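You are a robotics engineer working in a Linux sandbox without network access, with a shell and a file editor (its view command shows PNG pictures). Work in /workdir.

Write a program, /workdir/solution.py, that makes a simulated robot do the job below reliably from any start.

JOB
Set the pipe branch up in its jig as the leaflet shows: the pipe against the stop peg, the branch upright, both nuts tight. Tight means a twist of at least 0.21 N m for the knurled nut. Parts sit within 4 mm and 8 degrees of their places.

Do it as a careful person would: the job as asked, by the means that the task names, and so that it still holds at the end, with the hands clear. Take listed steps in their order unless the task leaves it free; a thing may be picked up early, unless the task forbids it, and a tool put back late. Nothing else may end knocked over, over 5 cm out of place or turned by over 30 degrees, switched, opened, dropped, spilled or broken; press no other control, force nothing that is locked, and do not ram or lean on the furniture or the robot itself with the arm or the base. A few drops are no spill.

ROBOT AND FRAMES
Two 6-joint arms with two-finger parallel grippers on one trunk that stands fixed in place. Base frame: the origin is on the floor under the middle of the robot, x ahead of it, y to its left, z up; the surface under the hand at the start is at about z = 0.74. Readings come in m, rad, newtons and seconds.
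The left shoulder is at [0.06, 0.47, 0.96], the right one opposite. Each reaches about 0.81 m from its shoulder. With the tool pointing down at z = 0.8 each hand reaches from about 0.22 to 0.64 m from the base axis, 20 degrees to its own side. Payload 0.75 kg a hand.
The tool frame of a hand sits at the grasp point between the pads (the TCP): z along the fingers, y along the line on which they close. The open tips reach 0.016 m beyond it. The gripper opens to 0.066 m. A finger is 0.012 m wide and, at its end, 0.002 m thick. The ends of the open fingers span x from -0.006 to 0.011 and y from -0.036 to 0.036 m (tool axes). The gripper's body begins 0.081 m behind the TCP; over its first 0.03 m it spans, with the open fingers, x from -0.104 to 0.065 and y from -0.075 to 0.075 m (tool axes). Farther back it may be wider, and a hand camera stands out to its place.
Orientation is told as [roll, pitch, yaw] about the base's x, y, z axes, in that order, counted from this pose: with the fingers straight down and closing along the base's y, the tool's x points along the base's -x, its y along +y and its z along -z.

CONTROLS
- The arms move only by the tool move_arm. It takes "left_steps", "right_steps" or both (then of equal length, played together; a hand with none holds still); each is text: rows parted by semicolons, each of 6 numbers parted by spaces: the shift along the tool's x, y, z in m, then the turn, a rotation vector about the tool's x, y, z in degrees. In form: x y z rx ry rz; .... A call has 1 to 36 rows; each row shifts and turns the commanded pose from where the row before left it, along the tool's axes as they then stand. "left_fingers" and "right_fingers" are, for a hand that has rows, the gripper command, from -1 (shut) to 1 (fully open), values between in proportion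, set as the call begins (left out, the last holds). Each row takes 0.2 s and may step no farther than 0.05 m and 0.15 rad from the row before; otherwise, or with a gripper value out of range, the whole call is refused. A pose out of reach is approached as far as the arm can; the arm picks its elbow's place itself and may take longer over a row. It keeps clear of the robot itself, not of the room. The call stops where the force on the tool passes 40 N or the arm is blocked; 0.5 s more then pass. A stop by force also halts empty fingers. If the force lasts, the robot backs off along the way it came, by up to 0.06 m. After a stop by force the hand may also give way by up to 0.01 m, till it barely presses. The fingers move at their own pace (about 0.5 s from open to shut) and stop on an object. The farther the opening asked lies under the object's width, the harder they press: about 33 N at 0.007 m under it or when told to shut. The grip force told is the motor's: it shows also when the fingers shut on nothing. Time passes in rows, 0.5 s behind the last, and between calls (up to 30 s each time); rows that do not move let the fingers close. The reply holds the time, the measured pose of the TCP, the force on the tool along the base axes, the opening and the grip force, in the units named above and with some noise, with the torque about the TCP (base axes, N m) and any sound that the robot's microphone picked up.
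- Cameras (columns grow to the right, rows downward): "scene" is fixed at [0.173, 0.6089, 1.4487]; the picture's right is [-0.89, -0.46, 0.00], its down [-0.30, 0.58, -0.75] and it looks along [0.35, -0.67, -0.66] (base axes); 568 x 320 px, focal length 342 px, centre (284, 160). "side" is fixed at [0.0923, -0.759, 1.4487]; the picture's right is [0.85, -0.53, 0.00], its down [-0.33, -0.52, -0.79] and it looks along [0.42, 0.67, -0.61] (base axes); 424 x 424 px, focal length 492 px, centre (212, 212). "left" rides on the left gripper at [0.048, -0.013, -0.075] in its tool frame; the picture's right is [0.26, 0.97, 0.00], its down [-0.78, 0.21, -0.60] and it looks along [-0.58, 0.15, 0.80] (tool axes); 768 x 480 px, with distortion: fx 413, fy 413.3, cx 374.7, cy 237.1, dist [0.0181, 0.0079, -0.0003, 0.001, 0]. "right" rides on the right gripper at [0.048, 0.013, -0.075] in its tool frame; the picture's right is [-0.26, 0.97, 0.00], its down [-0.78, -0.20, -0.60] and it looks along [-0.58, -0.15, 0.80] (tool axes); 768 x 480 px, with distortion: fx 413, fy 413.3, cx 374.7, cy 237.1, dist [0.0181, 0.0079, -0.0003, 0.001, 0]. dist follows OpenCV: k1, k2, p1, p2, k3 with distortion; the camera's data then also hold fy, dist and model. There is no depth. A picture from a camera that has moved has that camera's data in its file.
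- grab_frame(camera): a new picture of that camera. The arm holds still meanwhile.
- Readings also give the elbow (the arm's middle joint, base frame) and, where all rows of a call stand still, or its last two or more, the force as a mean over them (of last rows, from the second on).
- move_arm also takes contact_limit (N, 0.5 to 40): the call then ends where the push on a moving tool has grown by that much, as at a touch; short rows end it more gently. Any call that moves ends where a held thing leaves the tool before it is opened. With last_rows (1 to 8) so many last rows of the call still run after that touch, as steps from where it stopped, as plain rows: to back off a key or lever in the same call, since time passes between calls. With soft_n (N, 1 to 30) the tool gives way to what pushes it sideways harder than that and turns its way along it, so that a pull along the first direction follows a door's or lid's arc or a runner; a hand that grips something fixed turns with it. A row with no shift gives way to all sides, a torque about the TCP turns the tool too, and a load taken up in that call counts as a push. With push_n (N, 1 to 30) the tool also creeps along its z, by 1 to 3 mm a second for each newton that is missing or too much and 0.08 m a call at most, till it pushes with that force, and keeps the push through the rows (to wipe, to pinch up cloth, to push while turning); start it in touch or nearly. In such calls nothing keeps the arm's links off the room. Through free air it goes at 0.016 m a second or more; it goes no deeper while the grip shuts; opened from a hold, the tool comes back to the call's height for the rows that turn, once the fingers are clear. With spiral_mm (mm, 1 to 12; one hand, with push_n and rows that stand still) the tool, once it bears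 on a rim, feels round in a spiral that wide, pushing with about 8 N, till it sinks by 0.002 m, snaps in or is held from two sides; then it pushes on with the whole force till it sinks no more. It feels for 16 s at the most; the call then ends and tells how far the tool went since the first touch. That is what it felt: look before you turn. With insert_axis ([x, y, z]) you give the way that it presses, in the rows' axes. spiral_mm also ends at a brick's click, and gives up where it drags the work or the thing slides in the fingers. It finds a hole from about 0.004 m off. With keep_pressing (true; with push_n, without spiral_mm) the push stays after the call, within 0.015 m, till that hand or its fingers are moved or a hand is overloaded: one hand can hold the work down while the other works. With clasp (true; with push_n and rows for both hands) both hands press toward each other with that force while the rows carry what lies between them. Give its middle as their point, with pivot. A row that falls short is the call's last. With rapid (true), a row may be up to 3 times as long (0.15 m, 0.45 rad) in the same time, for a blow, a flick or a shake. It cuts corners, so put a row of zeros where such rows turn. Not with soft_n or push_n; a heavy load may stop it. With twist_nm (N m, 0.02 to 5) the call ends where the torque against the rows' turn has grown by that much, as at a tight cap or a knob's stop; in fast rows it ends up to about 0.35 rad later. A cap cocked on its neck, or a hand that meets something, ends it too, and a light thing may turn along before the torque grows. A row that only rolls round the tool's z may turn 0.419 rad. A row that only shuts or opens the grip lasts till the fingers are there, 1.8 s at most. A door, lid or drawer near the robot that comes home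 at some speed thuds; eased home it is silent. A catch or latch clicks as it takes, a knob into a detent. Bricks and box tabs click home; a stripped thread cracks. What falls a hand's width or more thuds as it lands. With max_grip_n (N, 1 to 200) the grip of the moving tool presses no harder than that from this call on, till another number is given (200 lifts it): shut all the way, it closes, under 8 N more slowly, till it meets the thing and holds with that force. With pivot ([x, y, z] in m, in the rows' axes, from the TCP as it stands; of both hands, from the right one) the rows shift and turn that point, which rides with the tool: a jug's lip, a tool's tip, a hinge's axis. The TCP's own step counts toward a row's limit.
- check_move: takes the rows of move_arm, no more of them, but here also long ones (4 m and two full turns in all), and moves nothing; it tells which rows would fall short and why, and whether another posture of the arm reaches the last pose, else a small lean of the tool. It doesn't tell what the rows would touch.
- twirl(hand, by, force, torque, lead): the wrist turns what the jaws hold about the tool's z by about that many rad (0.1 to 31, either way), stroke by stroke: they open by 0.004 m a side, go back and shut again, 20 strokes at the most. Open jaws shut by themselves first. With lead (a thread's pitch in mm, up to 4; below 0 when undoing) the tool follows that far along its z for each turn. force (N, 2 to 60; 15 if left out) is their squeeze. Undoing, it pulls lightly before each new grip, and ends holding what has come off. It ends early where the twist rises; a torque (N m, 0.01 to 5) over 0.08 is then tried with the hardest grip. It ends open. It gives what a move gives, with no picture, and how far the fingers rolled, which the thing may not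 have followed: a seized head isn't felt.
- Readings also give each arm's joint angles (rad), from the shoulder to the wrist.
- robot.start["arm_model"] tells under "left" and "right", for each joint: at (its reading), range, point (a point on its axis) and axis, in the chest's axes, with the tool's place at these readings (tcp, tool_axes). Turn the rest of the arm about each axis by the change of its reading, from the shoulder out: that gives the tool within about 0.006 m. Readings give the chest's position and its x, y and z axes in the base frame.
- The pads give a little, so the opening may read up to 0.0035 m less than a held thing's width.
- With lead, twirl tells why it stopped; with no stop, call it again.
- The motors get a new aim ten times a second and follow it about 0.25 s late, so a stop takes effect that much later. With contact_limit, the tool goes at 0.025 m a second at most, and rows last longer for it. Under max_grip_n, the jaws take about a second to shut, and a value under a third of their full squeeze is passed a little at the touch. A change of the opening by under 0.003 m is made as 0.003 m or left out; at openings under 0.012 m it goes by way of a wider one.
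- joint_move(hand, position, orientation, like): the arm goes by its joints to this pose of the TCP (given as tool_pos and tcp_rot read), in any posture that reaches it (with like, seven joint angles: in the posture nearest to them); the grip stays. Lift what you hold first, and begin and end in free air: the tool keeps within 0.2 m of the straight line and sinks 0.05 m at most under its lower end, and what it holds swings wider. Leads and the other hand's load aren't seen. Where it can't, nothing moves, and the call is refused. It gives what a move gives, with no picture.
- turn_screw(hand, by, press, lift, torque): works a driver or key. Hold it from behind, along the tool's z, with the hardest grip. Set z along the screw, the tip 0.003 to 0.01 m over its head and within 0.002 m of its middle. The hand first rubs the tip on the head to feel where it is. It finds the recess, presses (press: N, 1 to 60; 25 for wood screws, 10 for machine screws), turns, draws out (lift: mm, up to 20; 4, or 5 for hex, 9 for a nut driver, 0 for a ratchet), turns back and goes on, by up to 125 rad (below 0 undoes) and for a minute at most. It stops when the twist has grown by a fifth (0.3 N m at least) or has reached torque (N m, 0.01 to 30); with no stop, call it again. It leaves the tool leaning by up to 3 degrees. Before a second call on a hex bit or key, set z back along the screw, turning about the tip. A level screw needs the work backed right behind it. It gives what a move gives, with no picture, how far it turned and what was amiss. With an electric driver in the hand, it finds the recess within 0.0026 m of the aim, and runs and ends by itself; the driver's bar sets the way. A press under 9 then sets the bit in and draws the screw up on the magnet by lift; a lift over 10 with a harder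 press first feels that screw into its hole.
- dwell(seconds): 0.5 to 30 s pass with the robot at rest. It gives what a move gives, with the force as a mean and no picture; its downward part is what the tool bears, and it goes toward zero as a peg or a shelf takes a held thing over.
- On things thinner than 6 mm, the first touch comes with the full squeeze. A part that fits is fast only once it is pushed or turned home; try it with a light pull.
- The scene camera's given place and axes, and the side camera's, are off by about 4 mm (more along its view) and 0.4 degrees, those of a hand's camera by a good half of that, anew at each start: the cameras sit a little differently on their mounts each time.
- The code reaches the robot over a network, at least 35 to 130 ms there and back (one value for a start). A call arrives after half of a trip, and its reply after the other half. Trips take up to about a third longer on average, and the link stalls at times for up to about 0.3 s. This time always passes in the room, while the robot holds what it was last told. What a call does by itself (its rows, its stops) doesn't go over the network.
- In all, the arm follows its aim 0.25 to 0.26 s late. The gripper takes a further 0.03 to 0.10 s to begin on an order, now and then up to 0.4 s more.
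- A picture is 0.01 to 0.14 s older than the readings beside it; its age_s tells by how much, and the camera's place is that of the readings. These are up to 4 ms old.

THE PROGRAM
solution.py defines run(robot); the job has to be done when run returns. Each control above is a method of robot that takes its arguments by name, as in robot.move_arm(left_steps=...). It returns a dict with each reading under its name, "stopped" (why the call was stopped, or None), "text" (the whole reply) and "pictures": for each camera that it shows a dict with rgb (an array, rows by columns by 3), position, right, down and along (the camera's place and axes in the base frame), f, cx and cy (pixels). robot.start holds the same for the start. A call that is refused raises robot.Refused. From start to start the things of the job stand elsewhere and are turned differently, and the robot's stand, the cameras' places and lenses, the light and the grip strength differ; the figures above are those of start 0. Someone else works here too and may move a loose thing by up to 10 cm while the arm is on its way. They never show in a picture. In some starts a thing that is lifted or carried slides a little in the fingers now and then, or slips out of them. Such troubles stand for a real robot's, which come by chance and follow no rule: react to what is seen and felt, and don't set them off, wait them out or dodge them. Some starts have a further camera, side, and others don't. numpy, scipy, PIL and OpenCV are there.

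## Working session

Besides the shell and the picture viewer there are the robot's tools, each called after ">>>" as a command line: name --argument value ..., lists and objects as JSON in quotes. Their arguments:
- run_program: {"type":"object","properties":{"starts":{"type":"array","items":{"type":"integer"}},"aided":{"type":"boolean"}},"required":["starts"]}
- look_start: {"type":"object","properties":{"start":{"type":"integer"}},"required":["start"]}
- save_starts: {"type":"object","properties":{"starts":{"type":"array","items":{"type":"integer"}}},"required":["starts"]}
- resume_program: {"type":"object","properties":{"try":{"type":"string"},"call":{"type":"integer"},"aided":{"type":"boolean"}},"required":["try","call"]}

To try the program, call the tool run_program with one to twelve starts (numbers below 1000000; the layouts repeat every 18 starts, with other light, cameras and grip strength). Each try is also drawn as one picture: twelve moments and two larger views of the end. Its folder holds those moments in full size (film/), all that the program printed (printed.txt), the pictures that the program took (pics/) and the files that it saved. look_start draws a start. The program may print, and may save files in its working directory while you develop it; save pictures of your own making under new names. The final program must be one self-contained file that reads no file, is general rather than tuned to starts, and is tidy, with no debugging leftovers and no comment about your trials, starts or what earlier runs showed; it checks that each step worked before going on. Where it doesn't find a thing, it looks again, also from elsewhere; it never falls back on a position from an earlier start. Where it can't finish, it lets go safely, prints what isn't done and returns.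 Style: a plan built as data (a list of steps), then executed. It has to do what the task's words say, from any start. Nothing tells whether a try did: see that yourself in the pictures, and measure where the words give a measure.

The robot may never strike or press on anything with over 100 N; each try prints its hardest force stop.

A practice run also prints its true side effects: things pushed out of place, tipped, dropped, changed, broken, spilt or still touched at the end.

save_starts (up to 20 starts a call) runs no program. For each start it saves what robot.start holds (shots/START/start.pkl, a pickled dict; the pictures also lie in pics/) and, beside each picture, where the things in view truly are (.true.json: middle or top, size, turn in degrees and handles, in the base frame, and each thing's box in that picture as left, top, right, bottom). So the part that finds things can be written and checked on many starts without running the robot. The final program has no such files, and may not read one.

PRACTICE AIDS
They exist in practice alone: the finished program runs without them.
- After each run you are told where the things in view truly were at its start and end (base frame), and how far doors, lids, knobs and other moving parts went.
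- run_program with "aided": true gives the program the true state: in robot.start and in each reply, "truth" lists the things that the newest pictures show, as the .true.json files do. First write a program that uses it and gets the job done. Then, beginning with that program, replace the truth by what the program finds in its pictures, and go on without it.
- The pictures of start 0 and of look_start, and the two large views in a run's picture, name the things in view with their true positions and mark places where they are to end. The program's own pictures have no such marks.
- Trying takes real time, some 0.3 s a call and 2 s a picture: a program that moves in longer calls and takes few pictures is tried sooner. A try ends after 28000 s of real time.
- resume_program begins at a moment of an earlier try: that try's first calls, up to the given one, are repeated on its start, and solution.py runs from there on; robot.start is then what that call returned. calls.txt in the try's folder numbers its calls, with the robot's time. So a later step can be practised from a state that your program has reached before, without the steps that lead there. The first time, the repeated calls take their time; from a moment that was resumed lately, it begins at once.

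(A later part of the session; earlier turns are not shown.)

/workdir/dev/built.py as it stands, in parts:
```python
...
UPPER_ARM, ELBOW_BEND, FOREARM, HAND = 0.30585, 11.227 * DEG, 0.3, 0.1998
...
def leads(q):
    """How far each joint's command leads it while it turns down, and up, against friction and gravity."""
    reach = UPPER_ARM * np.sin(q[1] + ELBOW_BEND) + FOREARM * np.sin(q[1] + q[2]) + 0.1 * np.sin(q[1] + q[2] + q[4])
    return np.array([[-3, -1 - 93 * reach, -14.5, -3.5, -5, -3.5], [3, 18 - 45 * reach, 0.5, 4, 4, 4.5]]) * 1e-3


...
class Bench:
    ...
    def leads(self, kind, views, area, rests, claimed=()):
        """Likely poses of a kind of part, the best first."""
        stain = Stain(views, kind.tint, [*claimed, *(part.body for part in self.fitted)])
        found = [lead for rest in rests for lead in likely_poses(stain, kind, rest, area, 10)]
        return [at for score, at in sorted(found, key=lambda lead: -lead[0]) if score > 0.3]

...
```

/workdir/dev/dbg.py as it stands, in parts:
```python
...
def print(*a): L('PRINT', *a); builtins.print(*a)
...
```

```bash
cd /workdir; cat > dev/t11.py <<'EOF'
"""residual joint leads by load and direction"""
from lib import *
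import collections
R=collections.defaultdict(list)
for f in sorted(glob.glob('/workdir/runs/02[89]*/leads.pkl')):
    for n,name,fn,before,path,after,cmd,force,mom,load in pickle.load(open(f,'rb')):
        if len(path)<4 or abs(force[2])>12 or force[2]>3: continue
        moved=after-before;lead=cmd-after;down,up=leads(after);q=after
        last=path[-1]-path[max(len(path)-5,0)]
        r=UPPER_ARM*np.sin(q[1]+ELBOW_BEND)+FOREARM*np.sin(q[1]+q[2])+HAND*np.sin(q[1]+q[2]+q[4])
        r2=FOREARM*np.sin(q[1]+q[2])+HAND*np.sin(q[1]+q[2]+q[4]);r3=HAND*np.sin(q[1]+q[2]+q[4])
        for j,rr in((1,r),(2,r2),(4,r3)):
            if abs(last[j])>.008 and abs(moved[j])>.02 and last[j]*moved[j]>0:
                R[j,last[j]>0,load].append((rr,lead[j]-(up if last[j]>0 else down)[j],int(f.split('start')[1].split('/')[0])))
for k in sorted(R,key=str):
    v=np.array(R[k])
    if len(v)>3: print(k,len(v),'r %.2f'%v[:,0].mean(),'res %.1f +- %.1f'%(np.median(v[:,1])*1e3,v[:,1].std()*1e3),'per m %.0f'%(1e3*(v[:,0]@v[:,1])/(v[:,0]@v[:,0])))
v=np.array(sorted(R[1,False,'pipe']));print(np.c_[v[:,0],v[:,1]*1e3,v[:,2]].round(2).tolist())
v=np.array(R[1,False,None]);print([(int(s),round(np.median(v[v[:,2]==s,1])*1e3,1)) for s in np.unique(v[:,2])])
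EOF
cd dev; OMP_NUM_THREADS=1 python t11.py
```

```text
(1, np.False_, 'branch pipe') 16 r 0.60 res -1.3 +- 3.3 per m -2
(1, np.False_, 'flange') 13 r 0.49 res -8.7 +- 2.2 per m -14
(1, np.False_, 'nut') 38 r 0.51 res -3.2 +- 5.4 per m -4
(1, np.False_, 'pipe') 30 r 0.48 res -15.5 +- 5.8 per m -34
(1, np.False_, 'saddle') 47 r 0.53 res -4.1 +- 2.6 per m -7
(1, np.False_, 'stop peg') 31 r 0.55 res -2.7 +- 6.1 per m -2
(1, np.False_, 'strap') 50 r 0.51 res -6.1 +- 21.2 per m -5
(1, np.False_, 'vee block') 63 r 0.55 res -10.1 +- 6.0 per m -17
(1, np.False_, None) 1311 r 0.46 res 0.8 +- 4.0 per m 2
(1, np.True_, 'branch pipe') 6 r 0.66 res 4.9 +- 3.2 per m 5
(1, np.True_, 'flange') 9 r 0.66 res -0.7 +- 4.5 per m -1
(1, np.True_, 'nut') 20 r 0.63 res 3.9 +- 7.0 per m 4
(1, np.True_, 'pipe') 26 r 0.61 res -7.7 +- 5.8 per m -11
(1, np.True_, 'saddle') 27 r 0.60 res 1.3 +- 4.8 per m 2
(1, np.True_, 'stop peg') 15 r 0.61 res 2.2 +- 3.9 per m 2
(1, np.True_, 'strap') 28 r 0.59 res 1.0 +- 4.9 per m 1
(1, np.True_, 'vee block') 32 r 0.60 res -6.0 +- 4.7 per m -11
(1, np.True_, None) 1402 r 0.54 res 1.0 +- 4.8 per m 3
(2, np.False_, 'branch pipe') 14 r 0.38 res -6.0 +- 11.7 per m -17
(2, np.False_, 'flange') 16 r 0.39 res -4.3 +- 9.1 per m -14
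(2, np.False_, 'nut') 33 r 0.36 res -1.9 +- 11.5 per m -6
(2, np.False_, 'pipe') 43 r 0.32 res -3.2 +- 10.8 per m -19
(2, np.False_, 'saddle') 46 r 0.33 res -1.4 +- 10.2 per m -4
(2, np.False_, 'stop peg') 33 r 0.32 res 2.0 +- 7.6 per m 5
(2, np.False_, 'strap') 32 r 0.33 res -5.9 +- 10.5 per m -21
(2, np.False_, 'vee block') 38 r 0.31 res 3.0 +- 10.0 per m 4
(2, np.False_, None) 1532 r 0.32 res 0.0 +- 7.1 per m -1
(2, np.True_, 'branch pipe') 4 r 0.31 res -1.4 +- 5.2 per m -1
(2, np.True_, 'nut') 6 r 0.28 res -1.2 +- 4.8 per m -5
(2, np.True_, 'pipe') 9 r 0.31 res -3.8 +- 1.9 per m -11
(2, np.True_, 'saddle') 12 r 0.26 res 0.5 +- 5.4 per m 3
(2, np.True_, 'stop peg') 13 r 0.29 res -1.1 +- 6.1 per m -2
(2, np.True_, 'strap') 15 r 0.26 res 1.0 +- 5.3 per m 3
(2, np.True_, 'vee block') 21 r 0.29 res -4.9 +- 5.3 per m -11
(2, np.True_, None) 1191 r 0.30 res 0.8 +- 4.8 per m 2
(4, np.False_, 'pipe') 16 r 0.05 res 0.8 +- 8.8 per m 35
(4, np.False_, 'saddle') 16 r 0.03 res -0.1 +- 6.2 per m 9
(4, np.False_, 'stop peg') 15 r 0.03 res 0.2 +- 5.0 per m -58
(4, np.False_, 'strap') 9 r 0.01 res -1.0 +- 2.4 per m 5
(4, np.False_, 'vee block') 18 r 0.05 res -3.6 +- 8.6 per m -110
(4, np.False_, None) 1096 r 0.03 res 0.4 +- 4.6 per m -8
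(4, np.True_, 'branch pipe') 27 r 0.09 res -1.1 +- 5.3 per m -20
(4, np.True_, 'flange') 27 r 0.06 res -1.7 +- 6.1 per m -29
(4, np.True_, 'nut') 61 r 0.05 res -2.5 +- 5.5 per m -49
(4, np.True_, 'pipe') 38 r 0.00 res -0.3 +- 4.7 per m -17
(4, np.True_, 'saddle') 72 r 0.03 res -0.8 +- 5.9 per m -18
(4, np.True_, 'stop peg') 30 r 0.02 res -0.7 +- 4.9 per m -23
(4, np.True_, 'strap') 74 r 0.03 res -1.6 +- 5.2 per m -21
(4, np.True_, 'vee block') 69 r 0.03 res -2.5 +- 4.4 per m -56
(4, np.True_, None) 1735 r 0.03 res -0.4 +- 11.9 per m -19
[[0.27, -13.26, 15.0], [0.29, -13.23, 33.0], [0.33, -13.34, 31.0], [0.35, -13.03, 24.0], [0.37, -17.26, 7.0], [0.38, -15.76, 22.0], [0.4, -13.98, 23.0], [0.43, -14.32, 4.0], [0.43, -17.36, 22.0], [0.44, -16.99, 2.0], [0.45, -12.35, 27.0], [0.45, -17.85, 21.0], [0.46, -17.93, 0.0], [0.46, -14.91, 8.0], [0.46, -16.84, 32.0], [0.48, -18.17, 19.0], [0.48, -19.82, 30.0], [0.52, -18.85, 28.0], [0.54, -18.19, 15.0], [0.54, -21.11, 15.0], [0.55, -17.34, 15.0], [0.56, -15.24, 30.0], [0.58, -14.27, 30.0], [0.59, -13.14, 30.0], [0.59, -13.99, 30.0], [0.6, -12.88, 30.0], [0.61, -18.03, 30.0], [0.61, -13.51, 30.0], [0.62, -45.05, 23.0], [0.62, -13.77, 30.0]]
[(0, np.float64(-0.7)), (2, np.float64(2.1)), (4, np.float64(1.0)), (7, np.float64(-0.3)), (8, np.float64(1.5)), (12, np.float64(1.7)), (15, np.float64(-1.1)), (19, np.float64(1.5)), (21, np.float64(1.4)), (22, np.float64(1.7)), (23, np.float64(1.0)), (24, np.float64(0.8)), (27, np.float64(2.7)), (28, np.float64(0.3)), (30, np.float64(1.8)), (31, np.float64(-0.1)), (32, np.float64(-1.1)), (33, np.float64(-0.3))]
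```

```bash
cd /workdir; wc -l src/*; ls runs | tail -15; ls dev
```

```text
  101 src/00_head.py
  181 src/10_shapes.py
   48 src/18_hand.py
  142 src/20_things.py
   64 src/25_belief.py
  203 src/30_vision.py
  292 src/40_arm.py
   88 src/45_view.py
  174 src/50_search.py
  120 src/60_plan.py
  259 src/70_bench.py
  400 src/80_work.py
   58 src/90_run.py
 2130 total
028_start4
028_start7
028_start8
029_start19
029_start21
029_start22
029_start23
029_start24
029_start27
029_start28
029_start29
029_start30
029_start31
029_start32
029_start33
built.py
dbg.py
e1.py
e2.py
e3.py
e4.py
e5.py
e6.py
ed.py
fitfinger.py
fitfinger2.py
geo.py
jigfits.pkl
jl.py
kfit.py
kin.py
l.sh
lib.py
mask.py
mk.py
mont.py
ov.py
pm.py
refit.py
s.sh
shapefit.py
sinks.py
src_028
src_029
st.py
sv.py
t1.py
t10.py
t11.py
t2.py
t3.py
t4.py
t5.py
t6.py
t7.py
t8.py
t9.py
```

```bash
cd /workdir; cat src/00_head.py src/10_shapes.py src/18_hand.py src/20_things.py
```

```text
"""Set the pipe branch up in its jig.

Lengths are in metres (drawings in millimetres), angles in radians, poses are
4 x 4 matrices in the base frame unless a name says otherwise.
"""
from contextlib import suppress
from dataclasses import dataclass
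from functools import cached_property
from itertools import product, takewhile

import cv2
import numpy as np
from scipy.spatial import ConvexHull
from scipy.spatial.transform import Rotation

MM = 0.001
DEG = np.pi / 180
UP = np.array([0.0, 0.0, 1.0])


# ---------------------------------------------------------------- poses

def pose(rot=None, pos=(0, 0, 0)):
    out = np.eye(4)
    if rot is not None:
        out[:3, :3] = rot
    out[:3, 3] = pos
    return out


def shift(x=0.0, y=0.0, z=0.0):
    return pose(pos=(x, y, z))


def turn(vector):
    return pose(cv2.Rodrigues(np.asarray(vector, float))[0])


def rot_x(angle):
    return turn((angle, 0, 0))


def rot_y(angle):
    return turn((0, angle, 0))


def rot_z(angle):
    return turn((0, 0, angle))


def about(point, angle):
    """A turn about the upright through a point."""
    return shift(*point) @ rot_z(angle) @ shift(*-point)


def inverse(a):
    return pose(a[:3, :3].T, -a[:3, :3].T @ a[:3, 3])


def carry(a, points):
    return np.asarray(points, float) @ a[:3, :3].T + a[:3, 3]


def nudge(step):
    """The pose of a small step: three shifts, then a rotation vector."""
    return shift(*step[:3]) @ turn(step[3:])


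def step_of(a):
    return np.r_[a[:3, 3], Rotation.from_matrix(a[:3, :3]).as_rotvec()]


def adjoint(a):
    """Takes a small step in the frame a to the same motion in a's parent frame."""
    out = np.zeros((6, 6))
    out[:3, :3] = out[3:, 3:] = a[:3, :3]
    out[:3, 3:] = np.cross(a[:3, 3], a[:3, :3].T).T
    return out


def some(points, count):
    """At most so many of the points, always the same ones."""
    return np.random.default_rng(0).permutation(points)[:count]


def unit(v):
    return v / np.maximum(np.linalg.norm(v, axis=-1, keepdims=True), 1e-12)


def wrap(angle, period=2 * np.pi):
    return (angle + period / 2) % period - period / 2


def lean(a):
    """How far the z axis of a pose leans from the vertical."""
    return np.arccos(np.clip(a[2, 2], -1, 1))


def heading(a):
    return np.arctan2(a[1, 0] - a[0, 1], a[0, 0] + a[1, 1])


# ---------------------------------------------------------------- solids

def polygon_distance(corners, points):
    """Signed distance of plane points from a polygon, below zero inside."""
    a, side = corners, np.roll(corners, -1, 0) - corners
    dx, dy = points[:, :1] - a[:, 0], points[:, 1:] - a[:, 1]
    t = np.clip((dx * side[:, 0] + dy * side[:, 1]) / (side ** 2).sum(1), 0, 1)
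    gap = np.hypot(dx - t * side[:, 0], dy - t * side[:, 1]).min(1)
    crossed = ((dy >= 0) != (dy >= side[:, 1])) & ((dx * side[:, 1] < dy * side[:, 0]) == (side[:, 1] > 0))
    return np.where(crossed.sum(1) % 2 == 1, -gap, gap)


def line_points(a, b):
    count = int(np.linalg.norm(b - a) / MM + 0.63) + 1
    return a + np.outer((np.arange(count) + 0.5) / count, b - a), np.tile(unit(b - a), (count, 1))


def loop_points(place, radius):
    """Points and tangents of the closed curve place(angle)."""
    count = int(2 * np.pi * radius / (0.7 * MM)) + 6
    angle = np.arange(count) * 2 * np.pi / count
    return place(angle), unit(place(angle + 0.01) - place(angle - 0.01))


def ring_points(radius, z):
    return loop_points(lambda a: np.c_[radius * np.cos(a), radius * np.sin(a), z + 0 * a], radius)


class Lathe:
    """A profile of (radius, height) corners, listed anticlockwise, turned about z."""

    def __init__(self, profile, at=np.eye(4), rings=None):
        self.profile, self.at = np.array(profile, float) * MM, at
        self.rings = range(len(profile)) if rings is None else rings
        radius, z = self.profile[:, 0].max(), self.profile[:, 1]
        self.box = np.array([[-radius, -radius, z.min()], [radius, radius, z.max()]])
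        self.section = self.profile.copy()
        self.section[self.profile[:, 0] == 0, 0] = -radius

    def distance(self, p):
        return polygon_distance(self.section, np.c_[np.hypot(p[:, 0], p[:, 1]), p[:, 2]])

    def creases(self):
        return [ring_points(*self.profile[k]) for k in self.rings if self.profile[k, 0] > 0]

    def outlines(self, eye):
        out = []
        for (r0, z0), (r1, z1) in zip(self.profile, np.roll(self.profile, -1, 0)):
            if z1 - z0 < 1.9 * MM or r0 == 0:
                continue
            cosine = (r0 + (r1 - r0) * (eye[2] - z0) / (z1 - z0)) / max(np.hypot(eye[0], eye[1]), 1e-9)
            if abs(cosine) < 0.95:
                for angle in np.arctan2(eye[1], eye[0]) + np.arccos(cosine) * np.array([-1, 1]):
                    way = np.array([np.cos(angle), np.sin(angle), 0])
                    out.append(line_points(r0 * way + z0 * UP, r1 * way + z1 * UP))
        return out


class Prism:
    """A polygon in x and z, drawn out along y to both sides."""

    def __init__(self, corners, thickness, at=np.eye(4)):
        self.corners, self.half, self.at = np.array(corners, float) * MM, thickness * MM / 2, at
        self.box = np.insert([self.corners.min(0), self.corners.max(0)], 1, [-self.half, self.half], axis=1)

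    def distance(self, p):
        flat, deep = polygon_distance(self.corners, p[:, ::2]), np.abs(p[:, 1]) - self.half
        return np.minimum(np.maximum(flat, deep), 0) + np.hypot(np.maximum(flat, 0), np.maximum(deep, 0))

    def creases(self):
        near, far = (np.insert(self.corners, 1, y, axis=1) for y in (-self.half, self.half))
        pairs = ((near, np.roll(near, -1, 0)), (far, np.roll(far, -1, 0)), (near, far))
        return [line_points(a, b) for starts, ends in pairs for a, b in zip(starts, ends)]

    def outlines(self, eye):
        return []


class Hull:
    """The convex hull of some corners; only the listed pairs of them count as edges."""

    def __init__(self, corners, edges=(), at=np.eye(4)):
        self.corners, self.edges, self.at = np.array(corners, float) * MM, edges, at
        self.faces = np.unique(ConvexHull(self.corners).equations.round(7), axis=0)
        self.box = np.array([self.corners.min(0), self.corners.max(0)])

    def distance(self, p):
        return (p @ self.faces[:, :3].T + self.faces[:, 3]).max(1)

    def creases(self):
        return [line_points(self.corners[a], self.corners[b]) for a, b in self.edges]

    def outlines(self, eye):
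        return []


def at_mm(x=0.0, y=0.0, z=0.0):
    return shift(x * MM, y * MM, z * MM)


def rod(radius, low, high, at=np.eye(4), rings=None):
    return Lathe([(0, low), (radius, low), (radius, high), (0, high)], at, rings)


def brick(x0, x1, y0, y1, z0, z1):
    return Prism([(x0, z0), (x1, z0), (x1, z1), (x0, z1)], y1 - y0, at_mm(y=(y0 + y1) / 2))


class Shape:
    """Solids less their bores, with the edges by which a camera knows them, true to within the roughness."""

    def __init__(self, solids, bores=(), curves=(), roughness=0.15):
        self.solids, self.bores, self.roughness = solids, bores, roughness * MM
        self.creases = list(curves) + [(carry(s.at, p), t @ s.at[:3, :3].T)
                                       for s in (*solids, *bores) for p, t in s.creases()]
        corners = np.vstack([carry(s.at, list(product(*s.box.T))) for s in solids])
        self.box = np.array([corners.min(0), corners.max(0)])
        self.corners = np.array(list(product(*self.box.T)))
        self.middle = self.box.mean(0)
        self.radius = np.linalg.norm(self.box[1] - self.middle)

    def bored(self, p):
        """How deep points lie in a bore."""
        depth = np.full(len(p), -np.inf)
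        for bore in self.bores:
            local = carry(inverse(bore.at), p)
            near = ((local > bore.box[0] - MM) & (local < bore.box[1] + MM)).all(1)
            if near.any():
                inside = bore.box[1, 0] - np.hypot(local[near, 0], local[near, 1])
                depth[near] = np.maximum(depth[near], inside)
        return depth

    def distance(self, p):
        whole = np.min([s.distance(carry(inverse(s.at), p)) for s in self.solids], axis=0)
        return np.maximum(whole, self.bored(p))

    def lattice(self, step, margin=0.0):
        """Points on a grid through the shape's box, and their distances from the shape."""
        low, high = self.box[0] - margin, self.box[1] + margin
        axes = [np.linspace(a, b, int((b - a) / step) + 2) for a, b in zip(low, high)]
        points = np.stack(np.meshgrid(*axes), -1).reshape(-1, 3)
        return points, self.distance(points)

    @cached_property
    def skin(self):
        points, distance = self.lattice(2 * MM)
        return points[(distance < 0.3 * MM) & (distance > -2 * MM)]

    @cached_property
    def halo(self):
        points, distance = self.lattice(4 * MM, 12 * MM)
        return points[(distance > 7 * MM) & (distance < 12 * MM)]

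    def edges(self, eye):
        """Points, tangents and the number of the edge that each belongs to."""
        edges = self.creases + [(carry(s.at, p), t @ s.at[:3, :3].T) for s in self.solids
                                for p, t in s.outlines(carry(inverse(s.at), eye))]
        number = np.concatenate([np.full(len(p), k) for k, (p, _) in enumerate(edges)])
        return np.vstack([p for p, _ in edges]), np.vstack([t for _, t in edges]), number

    def hides(self, points, eye):
        """Which points the shape hides from the eye."""
        hidden = np.zeros(len(points), bool)
        share = np.r_[0.01, 0.03, np.linspace(0.06, 0.97, 12)]
        for solid in self.solids:
            back = inverse(solid.at)
            start = carry(back, points)
            way = carry(back, eye) - start + 1e-12
            low, high = (solid.box[0] - start) / way, (solid.box[1] - start) / way
            enter = np.maximum(np.minimum(low, high).max(1), 0)
            leave = np.minimum(np.maximum(low, high).min(1), 1)
            rays = np.flatnonzero((leave > enter + 0.002) & ~hidden)
            if len(rays):
                t = enter[rays, None] + (leave - enter)[rays, None] * share
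                probe = (start[rays, None] + t[..., None] * way[rays, None]).reshape(-1, 3)
                inside = solid.distance(probe) < -0.12 * MM
                if self.bores and inside.any():
                    inside[inside] = self.bored(carry(solid.at, probe[inside])) < -0.12 * MM
                hidden[rays] = inside.reshape(t.shape).any(1)
        return hidden


# ---------------------------------------------------------------- the hand

WIDEST = 66 * MM
PINCH = at_mm(3.0, 0, 9.5)      # the middle of what the pads grip, in the tool frame
TIP = at_mm(4.2, 0, 15.8)       # the end of the shut fingers


def finger_tips(opening):
    """The ends of both fingers, with the edges that the hand's camera sees sharply."""
    corners = [(9.2, 0, 15.8), (-0.8, 0, 15.8), (9.2, 1.7, 15.8), (-0.8, 1.7, 15.8),
               (17, 4.4, -25), (17, 20.7, -25), (-15.2, 4, -25), (-15.2, 20.7, -25)]
    return Shape([Hull([(x, side * (y + opening / MM / 2 - 0.1), z) for x, y, z in corners],
                       [(0, 1), (0, 4), (2, 5), (1, 6)]) for side in (1, -1)])


def finger_hulls(opening):
    """Convex solids that together enclose both fingers."""
    wedge = [(x, y, 15.8) for x in (9.2, -0.8) for y in (0, 1.7)] + list(product((19.9, -20.5), (5.7, 27.7), [-40]))
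    knuckle = [(18.3 + 10.3 * np.cos(a), y, -49.6 + 10.3 * np.sin(a))
               for a in np.arange(12) * np.pi / 6 for y in (5.8, 26)]
    root = list(product((-26, 21), (6, 26), (-40, -80)))
    return [Hull([(x, side * (y + opening / MM / 2), z) for x, y, z in corners])
            for side in (1, -1) for corners in (wedge, knuckle, root)]


def box_points(xs, ys, zs, step):
    points, distance = Shape([brick(*xs, *ys, *zs)]).lattice(step * MM)
    return points[distance > -0.1 * MM]


def finger_points(opening):
    """Points on the ends of both fingers."""
    points = []
    for back in (0, 4, 8, 14, 20, 28, 36, 46, 56, 66, 78):
        share = min(back / 56, 1)
        for x, y, side in product(np.linspace(-4 - 17 * share, 9.5 + 17 * share, 3 + back // 14),
                                  (5 * share, 2 + 26 * share), (1, -1)):
            points.append((x, side * (y + opening / MM / 2), 16 - back))
    return np.array(points) * MM


# The gripper's rail, camera, bracket and wrist.
HAND_POINTS = np.vstack([box_points((-31, 28), (-75, 75), (-105, -77), 19),
                         box_points((28, 66), (-36, 36), (-105, -70), 18),
                         box_points((-104, -50), (-22, 22), (-135, -88), 23),
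                         box_points((-35, 35), (-35, 35), (-200, -130), 35)])


# ---------------------------------------------------------------- the jig and its parts
# The world frame lies on the table under the middle of the clamped pipe, with the pipe along y.

PLATE_TOP = 16
DOWEL_X, DOWEL_Y = 36.15, 98
STUD_X, STUD_Y, STUD_TOP = 36.15, 60, PLATE_TOP + 91.1
HEEL_X, HEEL_TOP = 68.1, PLATE_TOP + 62.4
PEG_Y = -128.55
PIPE_RADIUS = 21.2
PIPE_AXIS = PLATE_TOP + 41.9


def jig_shape():
    def on_plate(x, y):
        return at_mm(x, y, PLATE_TOP)

    solids = [brick(-58, 85.8, -154.9, 154.9, 0, PLATE_TOP)]
    dowel = [(0, 0), (3.8, 0), (3.8, 11.7), (2.65, 15.1), (0, 15.1)]
    stud = [(0, 0), (3.8, 0), (3.8, 89.5), (3.1, 91.1), (0, 91.1)]
    heel = [(0, 0), (7.85, 0), (7.85, 62.3), (3, 62.3), (3, 73.7), (1.5, 76), (0, 76)]
    for end in (-1, 1):
        solids += [Lathe(stud, on_plate(STUD_X, end * STUD_Y), rings=[1, 3]),
                   Lathe(heel, on_plate(HEEL_X, end * STUD_Y), rings=[1, 2, 5])]
        for side in (-1, 1):
            solids += [Lathe(dowel, on_plate(side * DOWEL_X, end * DOWEL_Y), rings=[1, 3]),
                       rod(5.2, 0, 1.3, on_plate(13.9 + side * 59.9, end * 142.9), rings=[2])]
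    return Shape(solids, [rod(5.9, 0, PLATE_TOP, at_mm(y=PEG_Y), rings=[2])])


def vee_shape():
    half = [(46.1, 0), (46.1, 9.7), (26.15, 9.7), (26.15, 34), (22.1, 34)]
    outline = half + [(0, 11.9)] + [(-x, z) for x, z in half[::-1]]
    return Shape([Prism(outline, 24)], [rod(4.3, 0, 9.7, at_mm(x)) for x in (-DOWEL_X, DOWEL_X)])


def strap_shape():
    return Shape([brick(-45.2, 45.2, -10.9, 10.9, 0, 9.7)],
                 [rod(4.55, 0, 9.7, at_mm(2.5)), rod(3.5, 0, 9.7, at_mm(34.4))])


def cut_curve(radius, pipe_axis):
    """Where an upright cylinder meets the top of the pipe, which lies along x at that height."""
    r, big = radius * MM, PIPE_RADIUS * MM
    return loop_points(lambda a: np.c_[r * np.cos(a), r * np.sin(a),
                                       pipe_axis * MM + np.sqrt(big ** 2 - (r * np.sin(a)) ** 2)], r)


def pipe_shape():
    along_x = rot_y(np.pi / 2)
    mouths = [ring_points(19 * MM, end * 120 * MM) for end in (-1, 1)]
    curves = [(carry(along_x, p), carry(along_x, t)) for p, t in mouths] + [cut_curve(10, 0)]
    return Shape([rod(PIPE_RADIUS, -120, 120, along_x)], curves=curves)


SADDLE_AXIS = -12.4


def saddle_shape():
    profile = [(7.9, 0), (17, 0), (17, 29.6), (16, 30.6), (11.9, 30.6), (10.9, 29.6), (10.9, 18), (7.9, 18)]
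    mouth = rod(PIPE_RADIUS - 0.2, -20, 20, at_mm(z=SADDLE_AXIS) @ rot_y(np.pi / 2), rings=[])
    return Shape([Lathe(profile, rings=[3, 4, 5])], [mouth], [cut_curve(17, SADDLE_AXIS)])


def flange_shape():
    profile = [(10.9, 0), (16, 0), (16, 8), (28.85, 8), (28.85, 18), (7.8, 18), (7.8, 12), (10.9, 12)]
    return Shape([Lathe(profile)], [rod(2.8, 8, 18, rot_z(a * DEG) @ at_mm(22.25)) for a in (45, 135, 225, 315)])


def peg_shape():
    profile = [(0, 0), (4.2, 0), (5.8, 1.6), (5.8, 14.2), (7.96, 14.2), (7.96, 61), (7.06, 61.9), (0, 61.9)]
    return Shape([Lathe(profile, rings=[1, 2, 4, 6])])


def branch_shape():
    profile = [(7.9, 0), (9.3, 0), (10.5, 1.3), (10.5, 58.7), (9.3, 60), (7.9, 60)]
    return Shape([Lathe(profile, rings=[0, 2, 3, 4, 5])])


def nut_shape():
    profile = [(4.22, 0), (7.7, 0), (7.7, 6.25), (15.05, 6.25), (15.05, 15.3), (14.05, 16.15), (4.22, 16.15)]
    return Shape([Lathe(profile, rings=[0, 1, 2, 3, 5, 6])], roughness=0.3)


JIG = jig_shape()


def turns(count):
    return np.array([rot_z(2 * np.pi * k / count) for k in range(count)])


class Kind:
    """A kind of part.

    twins: the turns that leave it as it was; lookalikes: those that change only its details.
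    rests: the ways in which it can lie, the usual one first.
    pinches: (frame whose y is the closing line, width in mm, cost), one for each set of twins.
    """

    def __init__(self, name, shape, tint, twins, rests, pinches, lookalikes=turns(1)):
        self.name, self.shape, self.tint = name, shape, tint
        self.twins, self.lookalikes, self.round = twins, lookalikes, len(twins) > 12
        self.rests = [shift(z=-carry(r, shape.skin)[:, 2].min()) @ r for r in rests]
        ways = [rot_y(angle) @ inverse(PINCH) for angle in np.arange(0, 360, 7.5) * DEG]
        grips = [(frame @ way, width * MM, cost) for frame, width, cost in pinches for way in ways
                 if shape.radius < 0.07 or shape.distance(carry(frame @ way, HAND_POINTS)).min() > 12 * MM]
        self.grips, self.widths, self.costs = (np.array(column) for column in zip(*grips))

    def misfit(self, a, b):
        """The distance and the angle between two poses, twins counting as the same."""
        distance = np.linalg.norm(carry(a, self.shape.middle) - carry(b, self.shape.middle))
        between = inverse(a) @ b @ self.twins
        cosine = between[:, 2, 2] if self.round else (np.trace(between, axis1=1, axis2=2) - 2) / 2
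        return distance, np.arccos(np.clip(cosine.max(), -1, 1))


def across(places, width, headings=(0,), spin=rot_z):
    """Pinches at these places, each (x, z, cost), closing at these headings in degrees."""
    return [(at_mm(x, 0, z) @ spin(angle * DEG), width, cost) for x, z, cost in places for angle in headings]


UPRIGHT, ON_SIDE, ON_HEAD = np.eye(4), rot_x(np.pi / 2), rot_x(np.pi)
ROLLS = np.array([rot_x(angle * DEG) for angle in range(0, 360, 20)])

VEE = Kind("vee block", vee_shape(), "orange", turns(2), [UPRIGHT, ON_SIDE, ON_HEAD],
           across([(0, 24, 0)], 52, [90]) + across([(17, 15, 0.3), (-17, 15, 0.3), (0, 10, 0.6)], 24))
PEG = Kind("stop peg", peg_shape(), "red", turns(24), [UPRIGHT, ON_SIDE, ON_HEAD],
           across([(0, 42, 0), (0, 52, 0.3), (0, 57, 1.5)], 16))
PIPE = Kind("pipe", pipe_shape(), "grey", turns(2), [UPRIGHT],
            across([(0, 0, 0), (12, 0, 1), (-12, 0, 1)], 42, range(0, 180, 10), rot_x), ROLLS)
SADDLE = Kind("saddle", saddle_shape(), "dark", turns(2), [UPRIGHT, ON_SIDE, ON_HEAD],
              across([(0, 19, 0), (0, 23, 0.5)], 34, range(0, 180, 15)), turns(18)[:9])
STRAP = Kind("strap", strap_shape(), "dark", turns(1), [UPRIGHT, ON_SIDE],
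             across([(x, z, abs(x) / 60 + (z - 8) / 3) for x in (-22, -8, 8, 22) for z in (8, 9.5, 11)], 22, (0, 180)),
             turns(2))
NUT = Kind("nut", nut_shape(), "brass", turns(24), [UPRIGHT, ON_HEAD, ON_SIDE],
           across([(0, 11, 0.3), (0, 13, 0)], 30))
BRANCH = Kind("branch pipe", branch_shape(), "dark", turns(24), [UPRIGHT, ON_SIDE],
              across([(0, 40, 0), (0, 50, 0.3), (0, 55, 1.5)], 21))
FLANGE = Kind("flange", flange_shape(), "light", turns(4), [UPRIGHT, ON_HEAD],
              across([(0, 13, 0), (0, 15, 0.4)], 58, range(0, 90, 15)), turns(24)[:6])
```

```bash
cd /workdir; cat src/25_belief.py src/30_vision.py
```

```text
# ---------------------------------------------------------------- what is believed

def doubt(millimetres, degrees, frame=np.eye(4)):
    """The covariance of a small step, told by its spreads in a frame."""
    sizes = np.r_[np.broadcast_to(millimetres, 3) * MM, np.broadcast_to(degrees, 3) * DEG]
    return adjoint(frame) @ np.diag(sizes ** 2) @ adjoint(frame).T


@dataclass(eq=False)
class Guess:
    """A pose, or six joint offsets, with its place in the belief."""
    value: np.ndarray
    index: slice


class Belief:
    """A Kalman filter over the small errors of all guesses.

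    A measured step depends on them through links: pairs of a guess and a 6 x 6 matrix.
    """

    def __init__(self):
        self.guesses = []
        self.cov = np.zeros((0, 0))

    def add(self, value, spread):
        guess = Guess(value, slice(len(self.cov), len(self.cov) + 6))
        self.guesses.append(guess)
        self.cov = np.pad(self.cov, (0, 6))
        self.fade(guess, 0, spread)
        return guess

    def fade(self, guess, kept, spread):
        """Keeps only a share of what is known of a guess's error, and adds new doubt."""
        self.cov[guess.index] *= kept
        self.cov[:, guess.index] *= kept
        self.cov[guess.index, guess.index] += spread

    def reset(self, guess, value, spread):
        guess.value = value
        self.fade(guess, 0, spread)

    def slope(self, links):
        out = np.zeros((6, len(self.cov)))
        for guess, matrix in links:
            out[:, guess.index] += matrix
        return out

    def spread(self, links):
        slope = self.slope(links)
        return slope @ self.cov @ slope.T

    def learn(self, links, info, pull):
        slope = self.slope(links)
        shared = self.cov @ slope.T
        gain = shared @ np.linalg.inv(np.eye(6) + info @ slope @ shared)
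        change = gain @ pull
        self.cov = self.cov - gain @ info @ shared.T
        self.cov = (self.cov + self.cov.T) / 2
        for guess in self.guesses:
            step = change[guess.index]
            guess.value = guess.value + step if guess.value.ndim == 1 else guess.value @ nudge(step)

# ---------------------------------------------------------------- pictures

class Picture:
    """One camera picture, with its lens."""

    def __init__(self, data):
        self.rgb = data["rgb"]
        self.size = np.array(self.rgb.shape[1::-1])
        self.focal = np.array([data["f"], data.get("fy", data["f"])])
        self.centre = np.array([data["cx"], data["cy"]])
        self.dist = np.array(data.get("dist", np.zeros(5)), float)
        axes = Rotation.from_matrix(np.array([data["right"], data["down"], data["along"]]).T)
        self.told = pose(axes.as_matrix(), data["position"])
        tone = cv2.GaussianBlur(100 * np.sqrt((self.rgb.astype(np.float32) + 12) / 255), (0, 0), 0.8)
        self.slopes = [cv2.Sobel(tone, cv2.CV_32F, *d, scale=1 / 8) for d in ((1, 0), (0, 1))]
        self.grain = float(np.median(np.linalg.norm(self.slopes[0][::4, ::4], axis=2))) + 0.05
        self.fingers = []
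        self.open_view = np.ones(self.rgb.shape[:2], np.uint8)

    @cached_property
    def colours(self):
        """Log red and log blue against green, and log brightness."""
        log = np.log(cv2.GaussianBlur(self.rgb.astype(np.float32), (0, 0), 1.0) + 8)
        return np.dstack([log[..., 0] - log[..., 1], log[..., 2] - log[..., 1], log.mean(2)])

    def cover(self, hulls, seen_at):
        """Notes the hand's own fingers, convex solids whose frame lies at seen_at before the camera."""
        for hull in hulls:
            self.fingers.append(hull.faces @ inverse(seen_at))
            p = carry(seen_at, hull.corners)
            pixels = p[:, :2] / np.maximum(p[:, 2:], 3 * MM) * self.focal + self.centre
            cv2.fillConvexPoly(self.open_view, cv2.convexHull(np.rint(pixels).astype(np.int32)), 0)
        self.open_view = cv2.erode(self.open_view, np.ones((7, 7), np.uint8))

    def sees(self, p):
        """Which points in the camera's frame are in the picture and not behind a finger."""
        seen = self.shows(self.project(p))
        for faces in self.fingers:
            rate = p @ faces[:, :3].T + 1e-12
            reach = (0.6 * MM - faces[:, 3]) / rate
            enter = np.where(rate < 0, reach, 0).max(1)
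            leave = np.where(rate > 0, reach, 1).min(1)
            seen &= enter > np.minimum(leave, 1)
        return seen

    def project(self, p):
        """Pixels of points in the camera's frame; far outside where they can't be seen."""
        depth = np.maximum(p[..., 2], 1e-4)
        x, y = p[..., 0] / depth, p[..., 1] / depth
        k1, k2, p1, p2, k3 = self.dist
        r2 = np.minimum(x * x + y * y, 3)
        gain = 1 + r2 * (k1 + r2 * (k2 + r2 * k3))
        u = x * gain + 2 * p1 * x * y + p2 * (r2 + 2 * x * x)
        v = y * gain + 2 * p2 * x * y + p1 * (r2 + 2 * y * y)
        return np.where(p[..., 2:] > 0.01, np.stack([u, v], -1) * self.focal + self.centre, -1e4)

    def shows(self, pixels, border=3):
        return ((pixels > border) & (pixels < self.size - 1 - border)).all(-1)

    def edge_strength(self, pixels, normals, offsets):
        """How clearly the picture has an edge across each normal, at these offsets along it."""
        across = along = 0
        tangents = normals[:, ::-1] * [1, -1]
        for aside in (-1.3, 0, 1.3):
            at = (pixels + aside * tangents)[:, None] + offsets[:, None] * normals[:, None]
            gx, gy = (cv2.remap(s, at.astype(np.float32), None, cv2.INTER_LINEAR) for s in self.slopes)
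            across = across + gx * normals[:, None, :1] + gy * normals[:, None, 1:]
            along = along + gx * tangents[:, None, :1] + gy * tangents[:, None, 1:]
        across, along = (np.linalg.norm(g, axis=2) / (3 * self.grain) for g in (across, along))
        return across, across ** 2 / (across ** 2 + 5 * along ** 2 + 1e-6)


@dataclass
class Trace:
    """The visible edge points of a shape in a picture."""
    points: np.ndarray
    pixels: np.ndarray
    normals: np.ndarray
    edge: np.ndarray
    slope: np.ndarray       # pixels along the normal for a small step of the shape in its own frame


def trace(picture, shape, seen_at, screens=(), spacing=4.0):
    """seen_at is the shape's pose in the camera's frame; screens are (shape, pose) that may hide it."""
    eye = inverse(seen_at)[:3, 3]
    points, tangents, edge = shape.edges(eye)
    pixels = picture.project(carry(seen_at, points))
    way = (picture.project(carry(seen_at, points + tangents * 1e-4)) - pixels) * 10
    length = np.linalg.norm(way, axis=1)
    keep = picture.shows(pixels) & (length > 0.2)
    count = np.floor(np.cumsum(np.where(keep, length, 0)) / spacing)
    keep = np.flatnonzero(keep & (np.diff(count, prepend=-1) > 0))
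    keep = keep[picture.sees(carry(seen_at, points[keep])) & (shape.bored(points[keep]) < 0.1 * MM)]
    for screen, at in ((shape, seen_at), *screens):
        keep = keep[~screen.hides(carry(inverse(at) @ seen_at, points[keep]), inverse(at)[:3, 3])]
    points, pixels, normals = points[keep], pixels[keep], unit(way[keep])[:, ::-1] * [1, -1]
    moved = picture.project(carry(seen_at, points[:, None] + 1e-5 * np.eye(3))) - pixels[:, None]
    pull = (moved * normals[:, None]).sum(2) / 1e-5
    return Trace(points, pixels, normals, edge[keep], np.c_[pull, np.cross(points, pull)])


def edge_peaks(picture, traced, reach):
    """The likeliest edges along each normal: their offsets and how much each counts."""
    offsets = np.arange(-reach - 1, reach + 1.1, 0.5)
    strength, aligned = picture.edge_strength(traced.pixels, traced.normals, offsets)
    before, here, after = strength[:, :-4], strength[:, 2:-2], strength[:, 4:]
    peak = (here >= strength[:, 1:-3]) & (here > strength[:, 3:-1]) & (here > before) & (here > after)
    offset = offsets[2:-2] + 0.5 * (before - after) / np.minimum(before + after - 2 * here, -1e-6)
    clear = np.maximum(here - 1, 0)
    weight = peak * aligned[:, 2:-2] * clear / (clear + 3)
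    best = np.argsort(-weight, axis=1)[:, :min(6, 2 + reach // 3)]
    return np.take_along_axis(np.where(peak, offset, 0), best, 1), np.take_along_axis(weight, best, 1)


@dataclass
class Fit:
    """Where a shape lies in the camera's frame, and how well the picture tells it."""
    at: np.ndarray
    step: np.ndarray        # the step from the guess, in the shape's frame
    info: np.ndarray        # information from the picture about that step, ...
    pull: np.ndarray        # ... and info times the step that the picture alone would take
    support: float          # mean weight of the edges found under the shape's edge points
    count: int
    score: float

    @property
    def good(self):
        return self.count >= 20 and self.support > 0.3

    @property
    def plain(self):
        return self.count >= 20 and self.support > 0.4


CLUTTER = 0.12      # the weight of the edges that chance puts near a point
PAR = 0.8           # what a point has to score to speak for a fit


def converge(slope, offset, weight, share, starts, widths):
    """Draws trial steps (in standard deviations) onto the edges through ever narrower windows."""
    steps = starts
    for width in widths:
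        miss = offset - (steps @ slope.T)[..., None]
        near = weight * np.exp(-0.5 * (miss / width) ** 2)
        total = near.sum(2)
        aim = (near * offset).sum(2) / (total + 1e-9)
        trust = share * total / (total + CLUTTER) / width ** 2
        info = (slope.T * trust[:, None]) @ slope + np.eye(slope.shape[1])
        steps = np.linalg.solve(info, ((trust * aim) @ slope)[..., None])[..., 0]
    score = (share * (np.log1p(total / CLUTTER) - PAR)).sum(1) - 0.5 * (steps ** 2).sum(1)
    best = score.argmax()
    return steps[best], trust[best], aim[best], total[best], score[best]


def trial_steps(slope, offset, weight, share, start, reach):
    """The most promising of many steps along the directions that move the outline most."""
    _, sizes, ways = np.linalg.svd(slope / np.sqrt(len(slope)), full_matrices=False)
    ways = ways[:4][sizes[:4] > 0.8]
    if not len(ways):
        return start[None]
    draws = np.random.default_rng(0).normal(size=(min(40 * 5 ** len(ways), 3000), len(ways)))
    steps = start + 1.2 * draws @ ways
    few = np.arange(0, len(slope), 1 + len(slope) // 250)
    width = np.clip(sizes[0] / 5, 1.2, 3)
    grid = np.arange(-reach - 8, reach + 9)
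    near = weight[few, None] * np.exp(-0.5 * ((grid[:, None] - offset[few, None]) / width) ** 2)
    table = (share[few, None] * len(slope) / len(few)) * np.log1p(near.max(2) / (2 * CLUTTER))
    column = np.clip(np.rint(steps @ slope[few].T) - grid[0], 0, len(grid) - 1).astype(int)
    score = table[np.arange(len(few)), column].sum(1) - 0.5 * (steps ** 2).sum(1)
    return np.vstack([start, steps[np.argsort(-score)[:11]]])


def fit(picture, shape, guess, spread, screens=(), start=np.zeros(6), rounds=3):
    """Fits a shape to the picture's edges.

    guess is its pose in the camera's frame and spread the covariance
    of the step that may be needed from there; the search begins at the step start.
    """
    values, vectors = np.linalg.eigh(spread)
    root = (vectors * np.sqrt(np.maximum(values, 0)))[:, values > 1e-14]
    step = np.linalg.pinv(root) @ start
    for number in range(rounds):
        at = guess @ nudge(root @ step)
        traces = trace(picture, shape, at, screens)
        if len(traces.edge) < 8:
            return Fit(guess, np.zeros(6), np.zeros((6, 6)), np.zeros(6), 0.0, 0, 0.0)
        slope = traces.slope @ root
        blur = np.percentile(np.linalg.norm(slope, axis=1), 80)
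        fine = np.hypot(0.65, shape.roughness * np.median(np.linalg.norm(traces.slope[:, :3], axis=1)))
        reach = int(np.clip(3 * blur, 1, (42, 5, 1)[min(number, 2)]) + 4 * fine + 0.5)
        offset, weight = edge_peaks(picture, traces, reach)
        share = 1 / (1 + 0.08 * np.bincount(traces.edge)[traces.edge])
        starts, widths = step[None], [1.4 * fine, 1.15 * fine, fine, fine]
        offset = offset + (slope @ step)[:, None]
        if number == 0:
            starts = trial_steps(slope, offset, weight, share, step, reach)
        if number < 2:
            widths = [w for w in (3.0, 2.4, 1.9, 1.5, 1.2) if widths[0] < w < min(blur + 0.5, reach / 4)] + widths
        step, trust, aim, found, score = converge(slope, offset, weight, share, starts, widths)
    weighted = traces.slope.T * trust
    return Fit(guess @ nudge(root @ step), root @ step, weighted @ traces.slope, weighted @ aim,
               float(np.minimum(found, 1).mean()), len(found), float(score))
```

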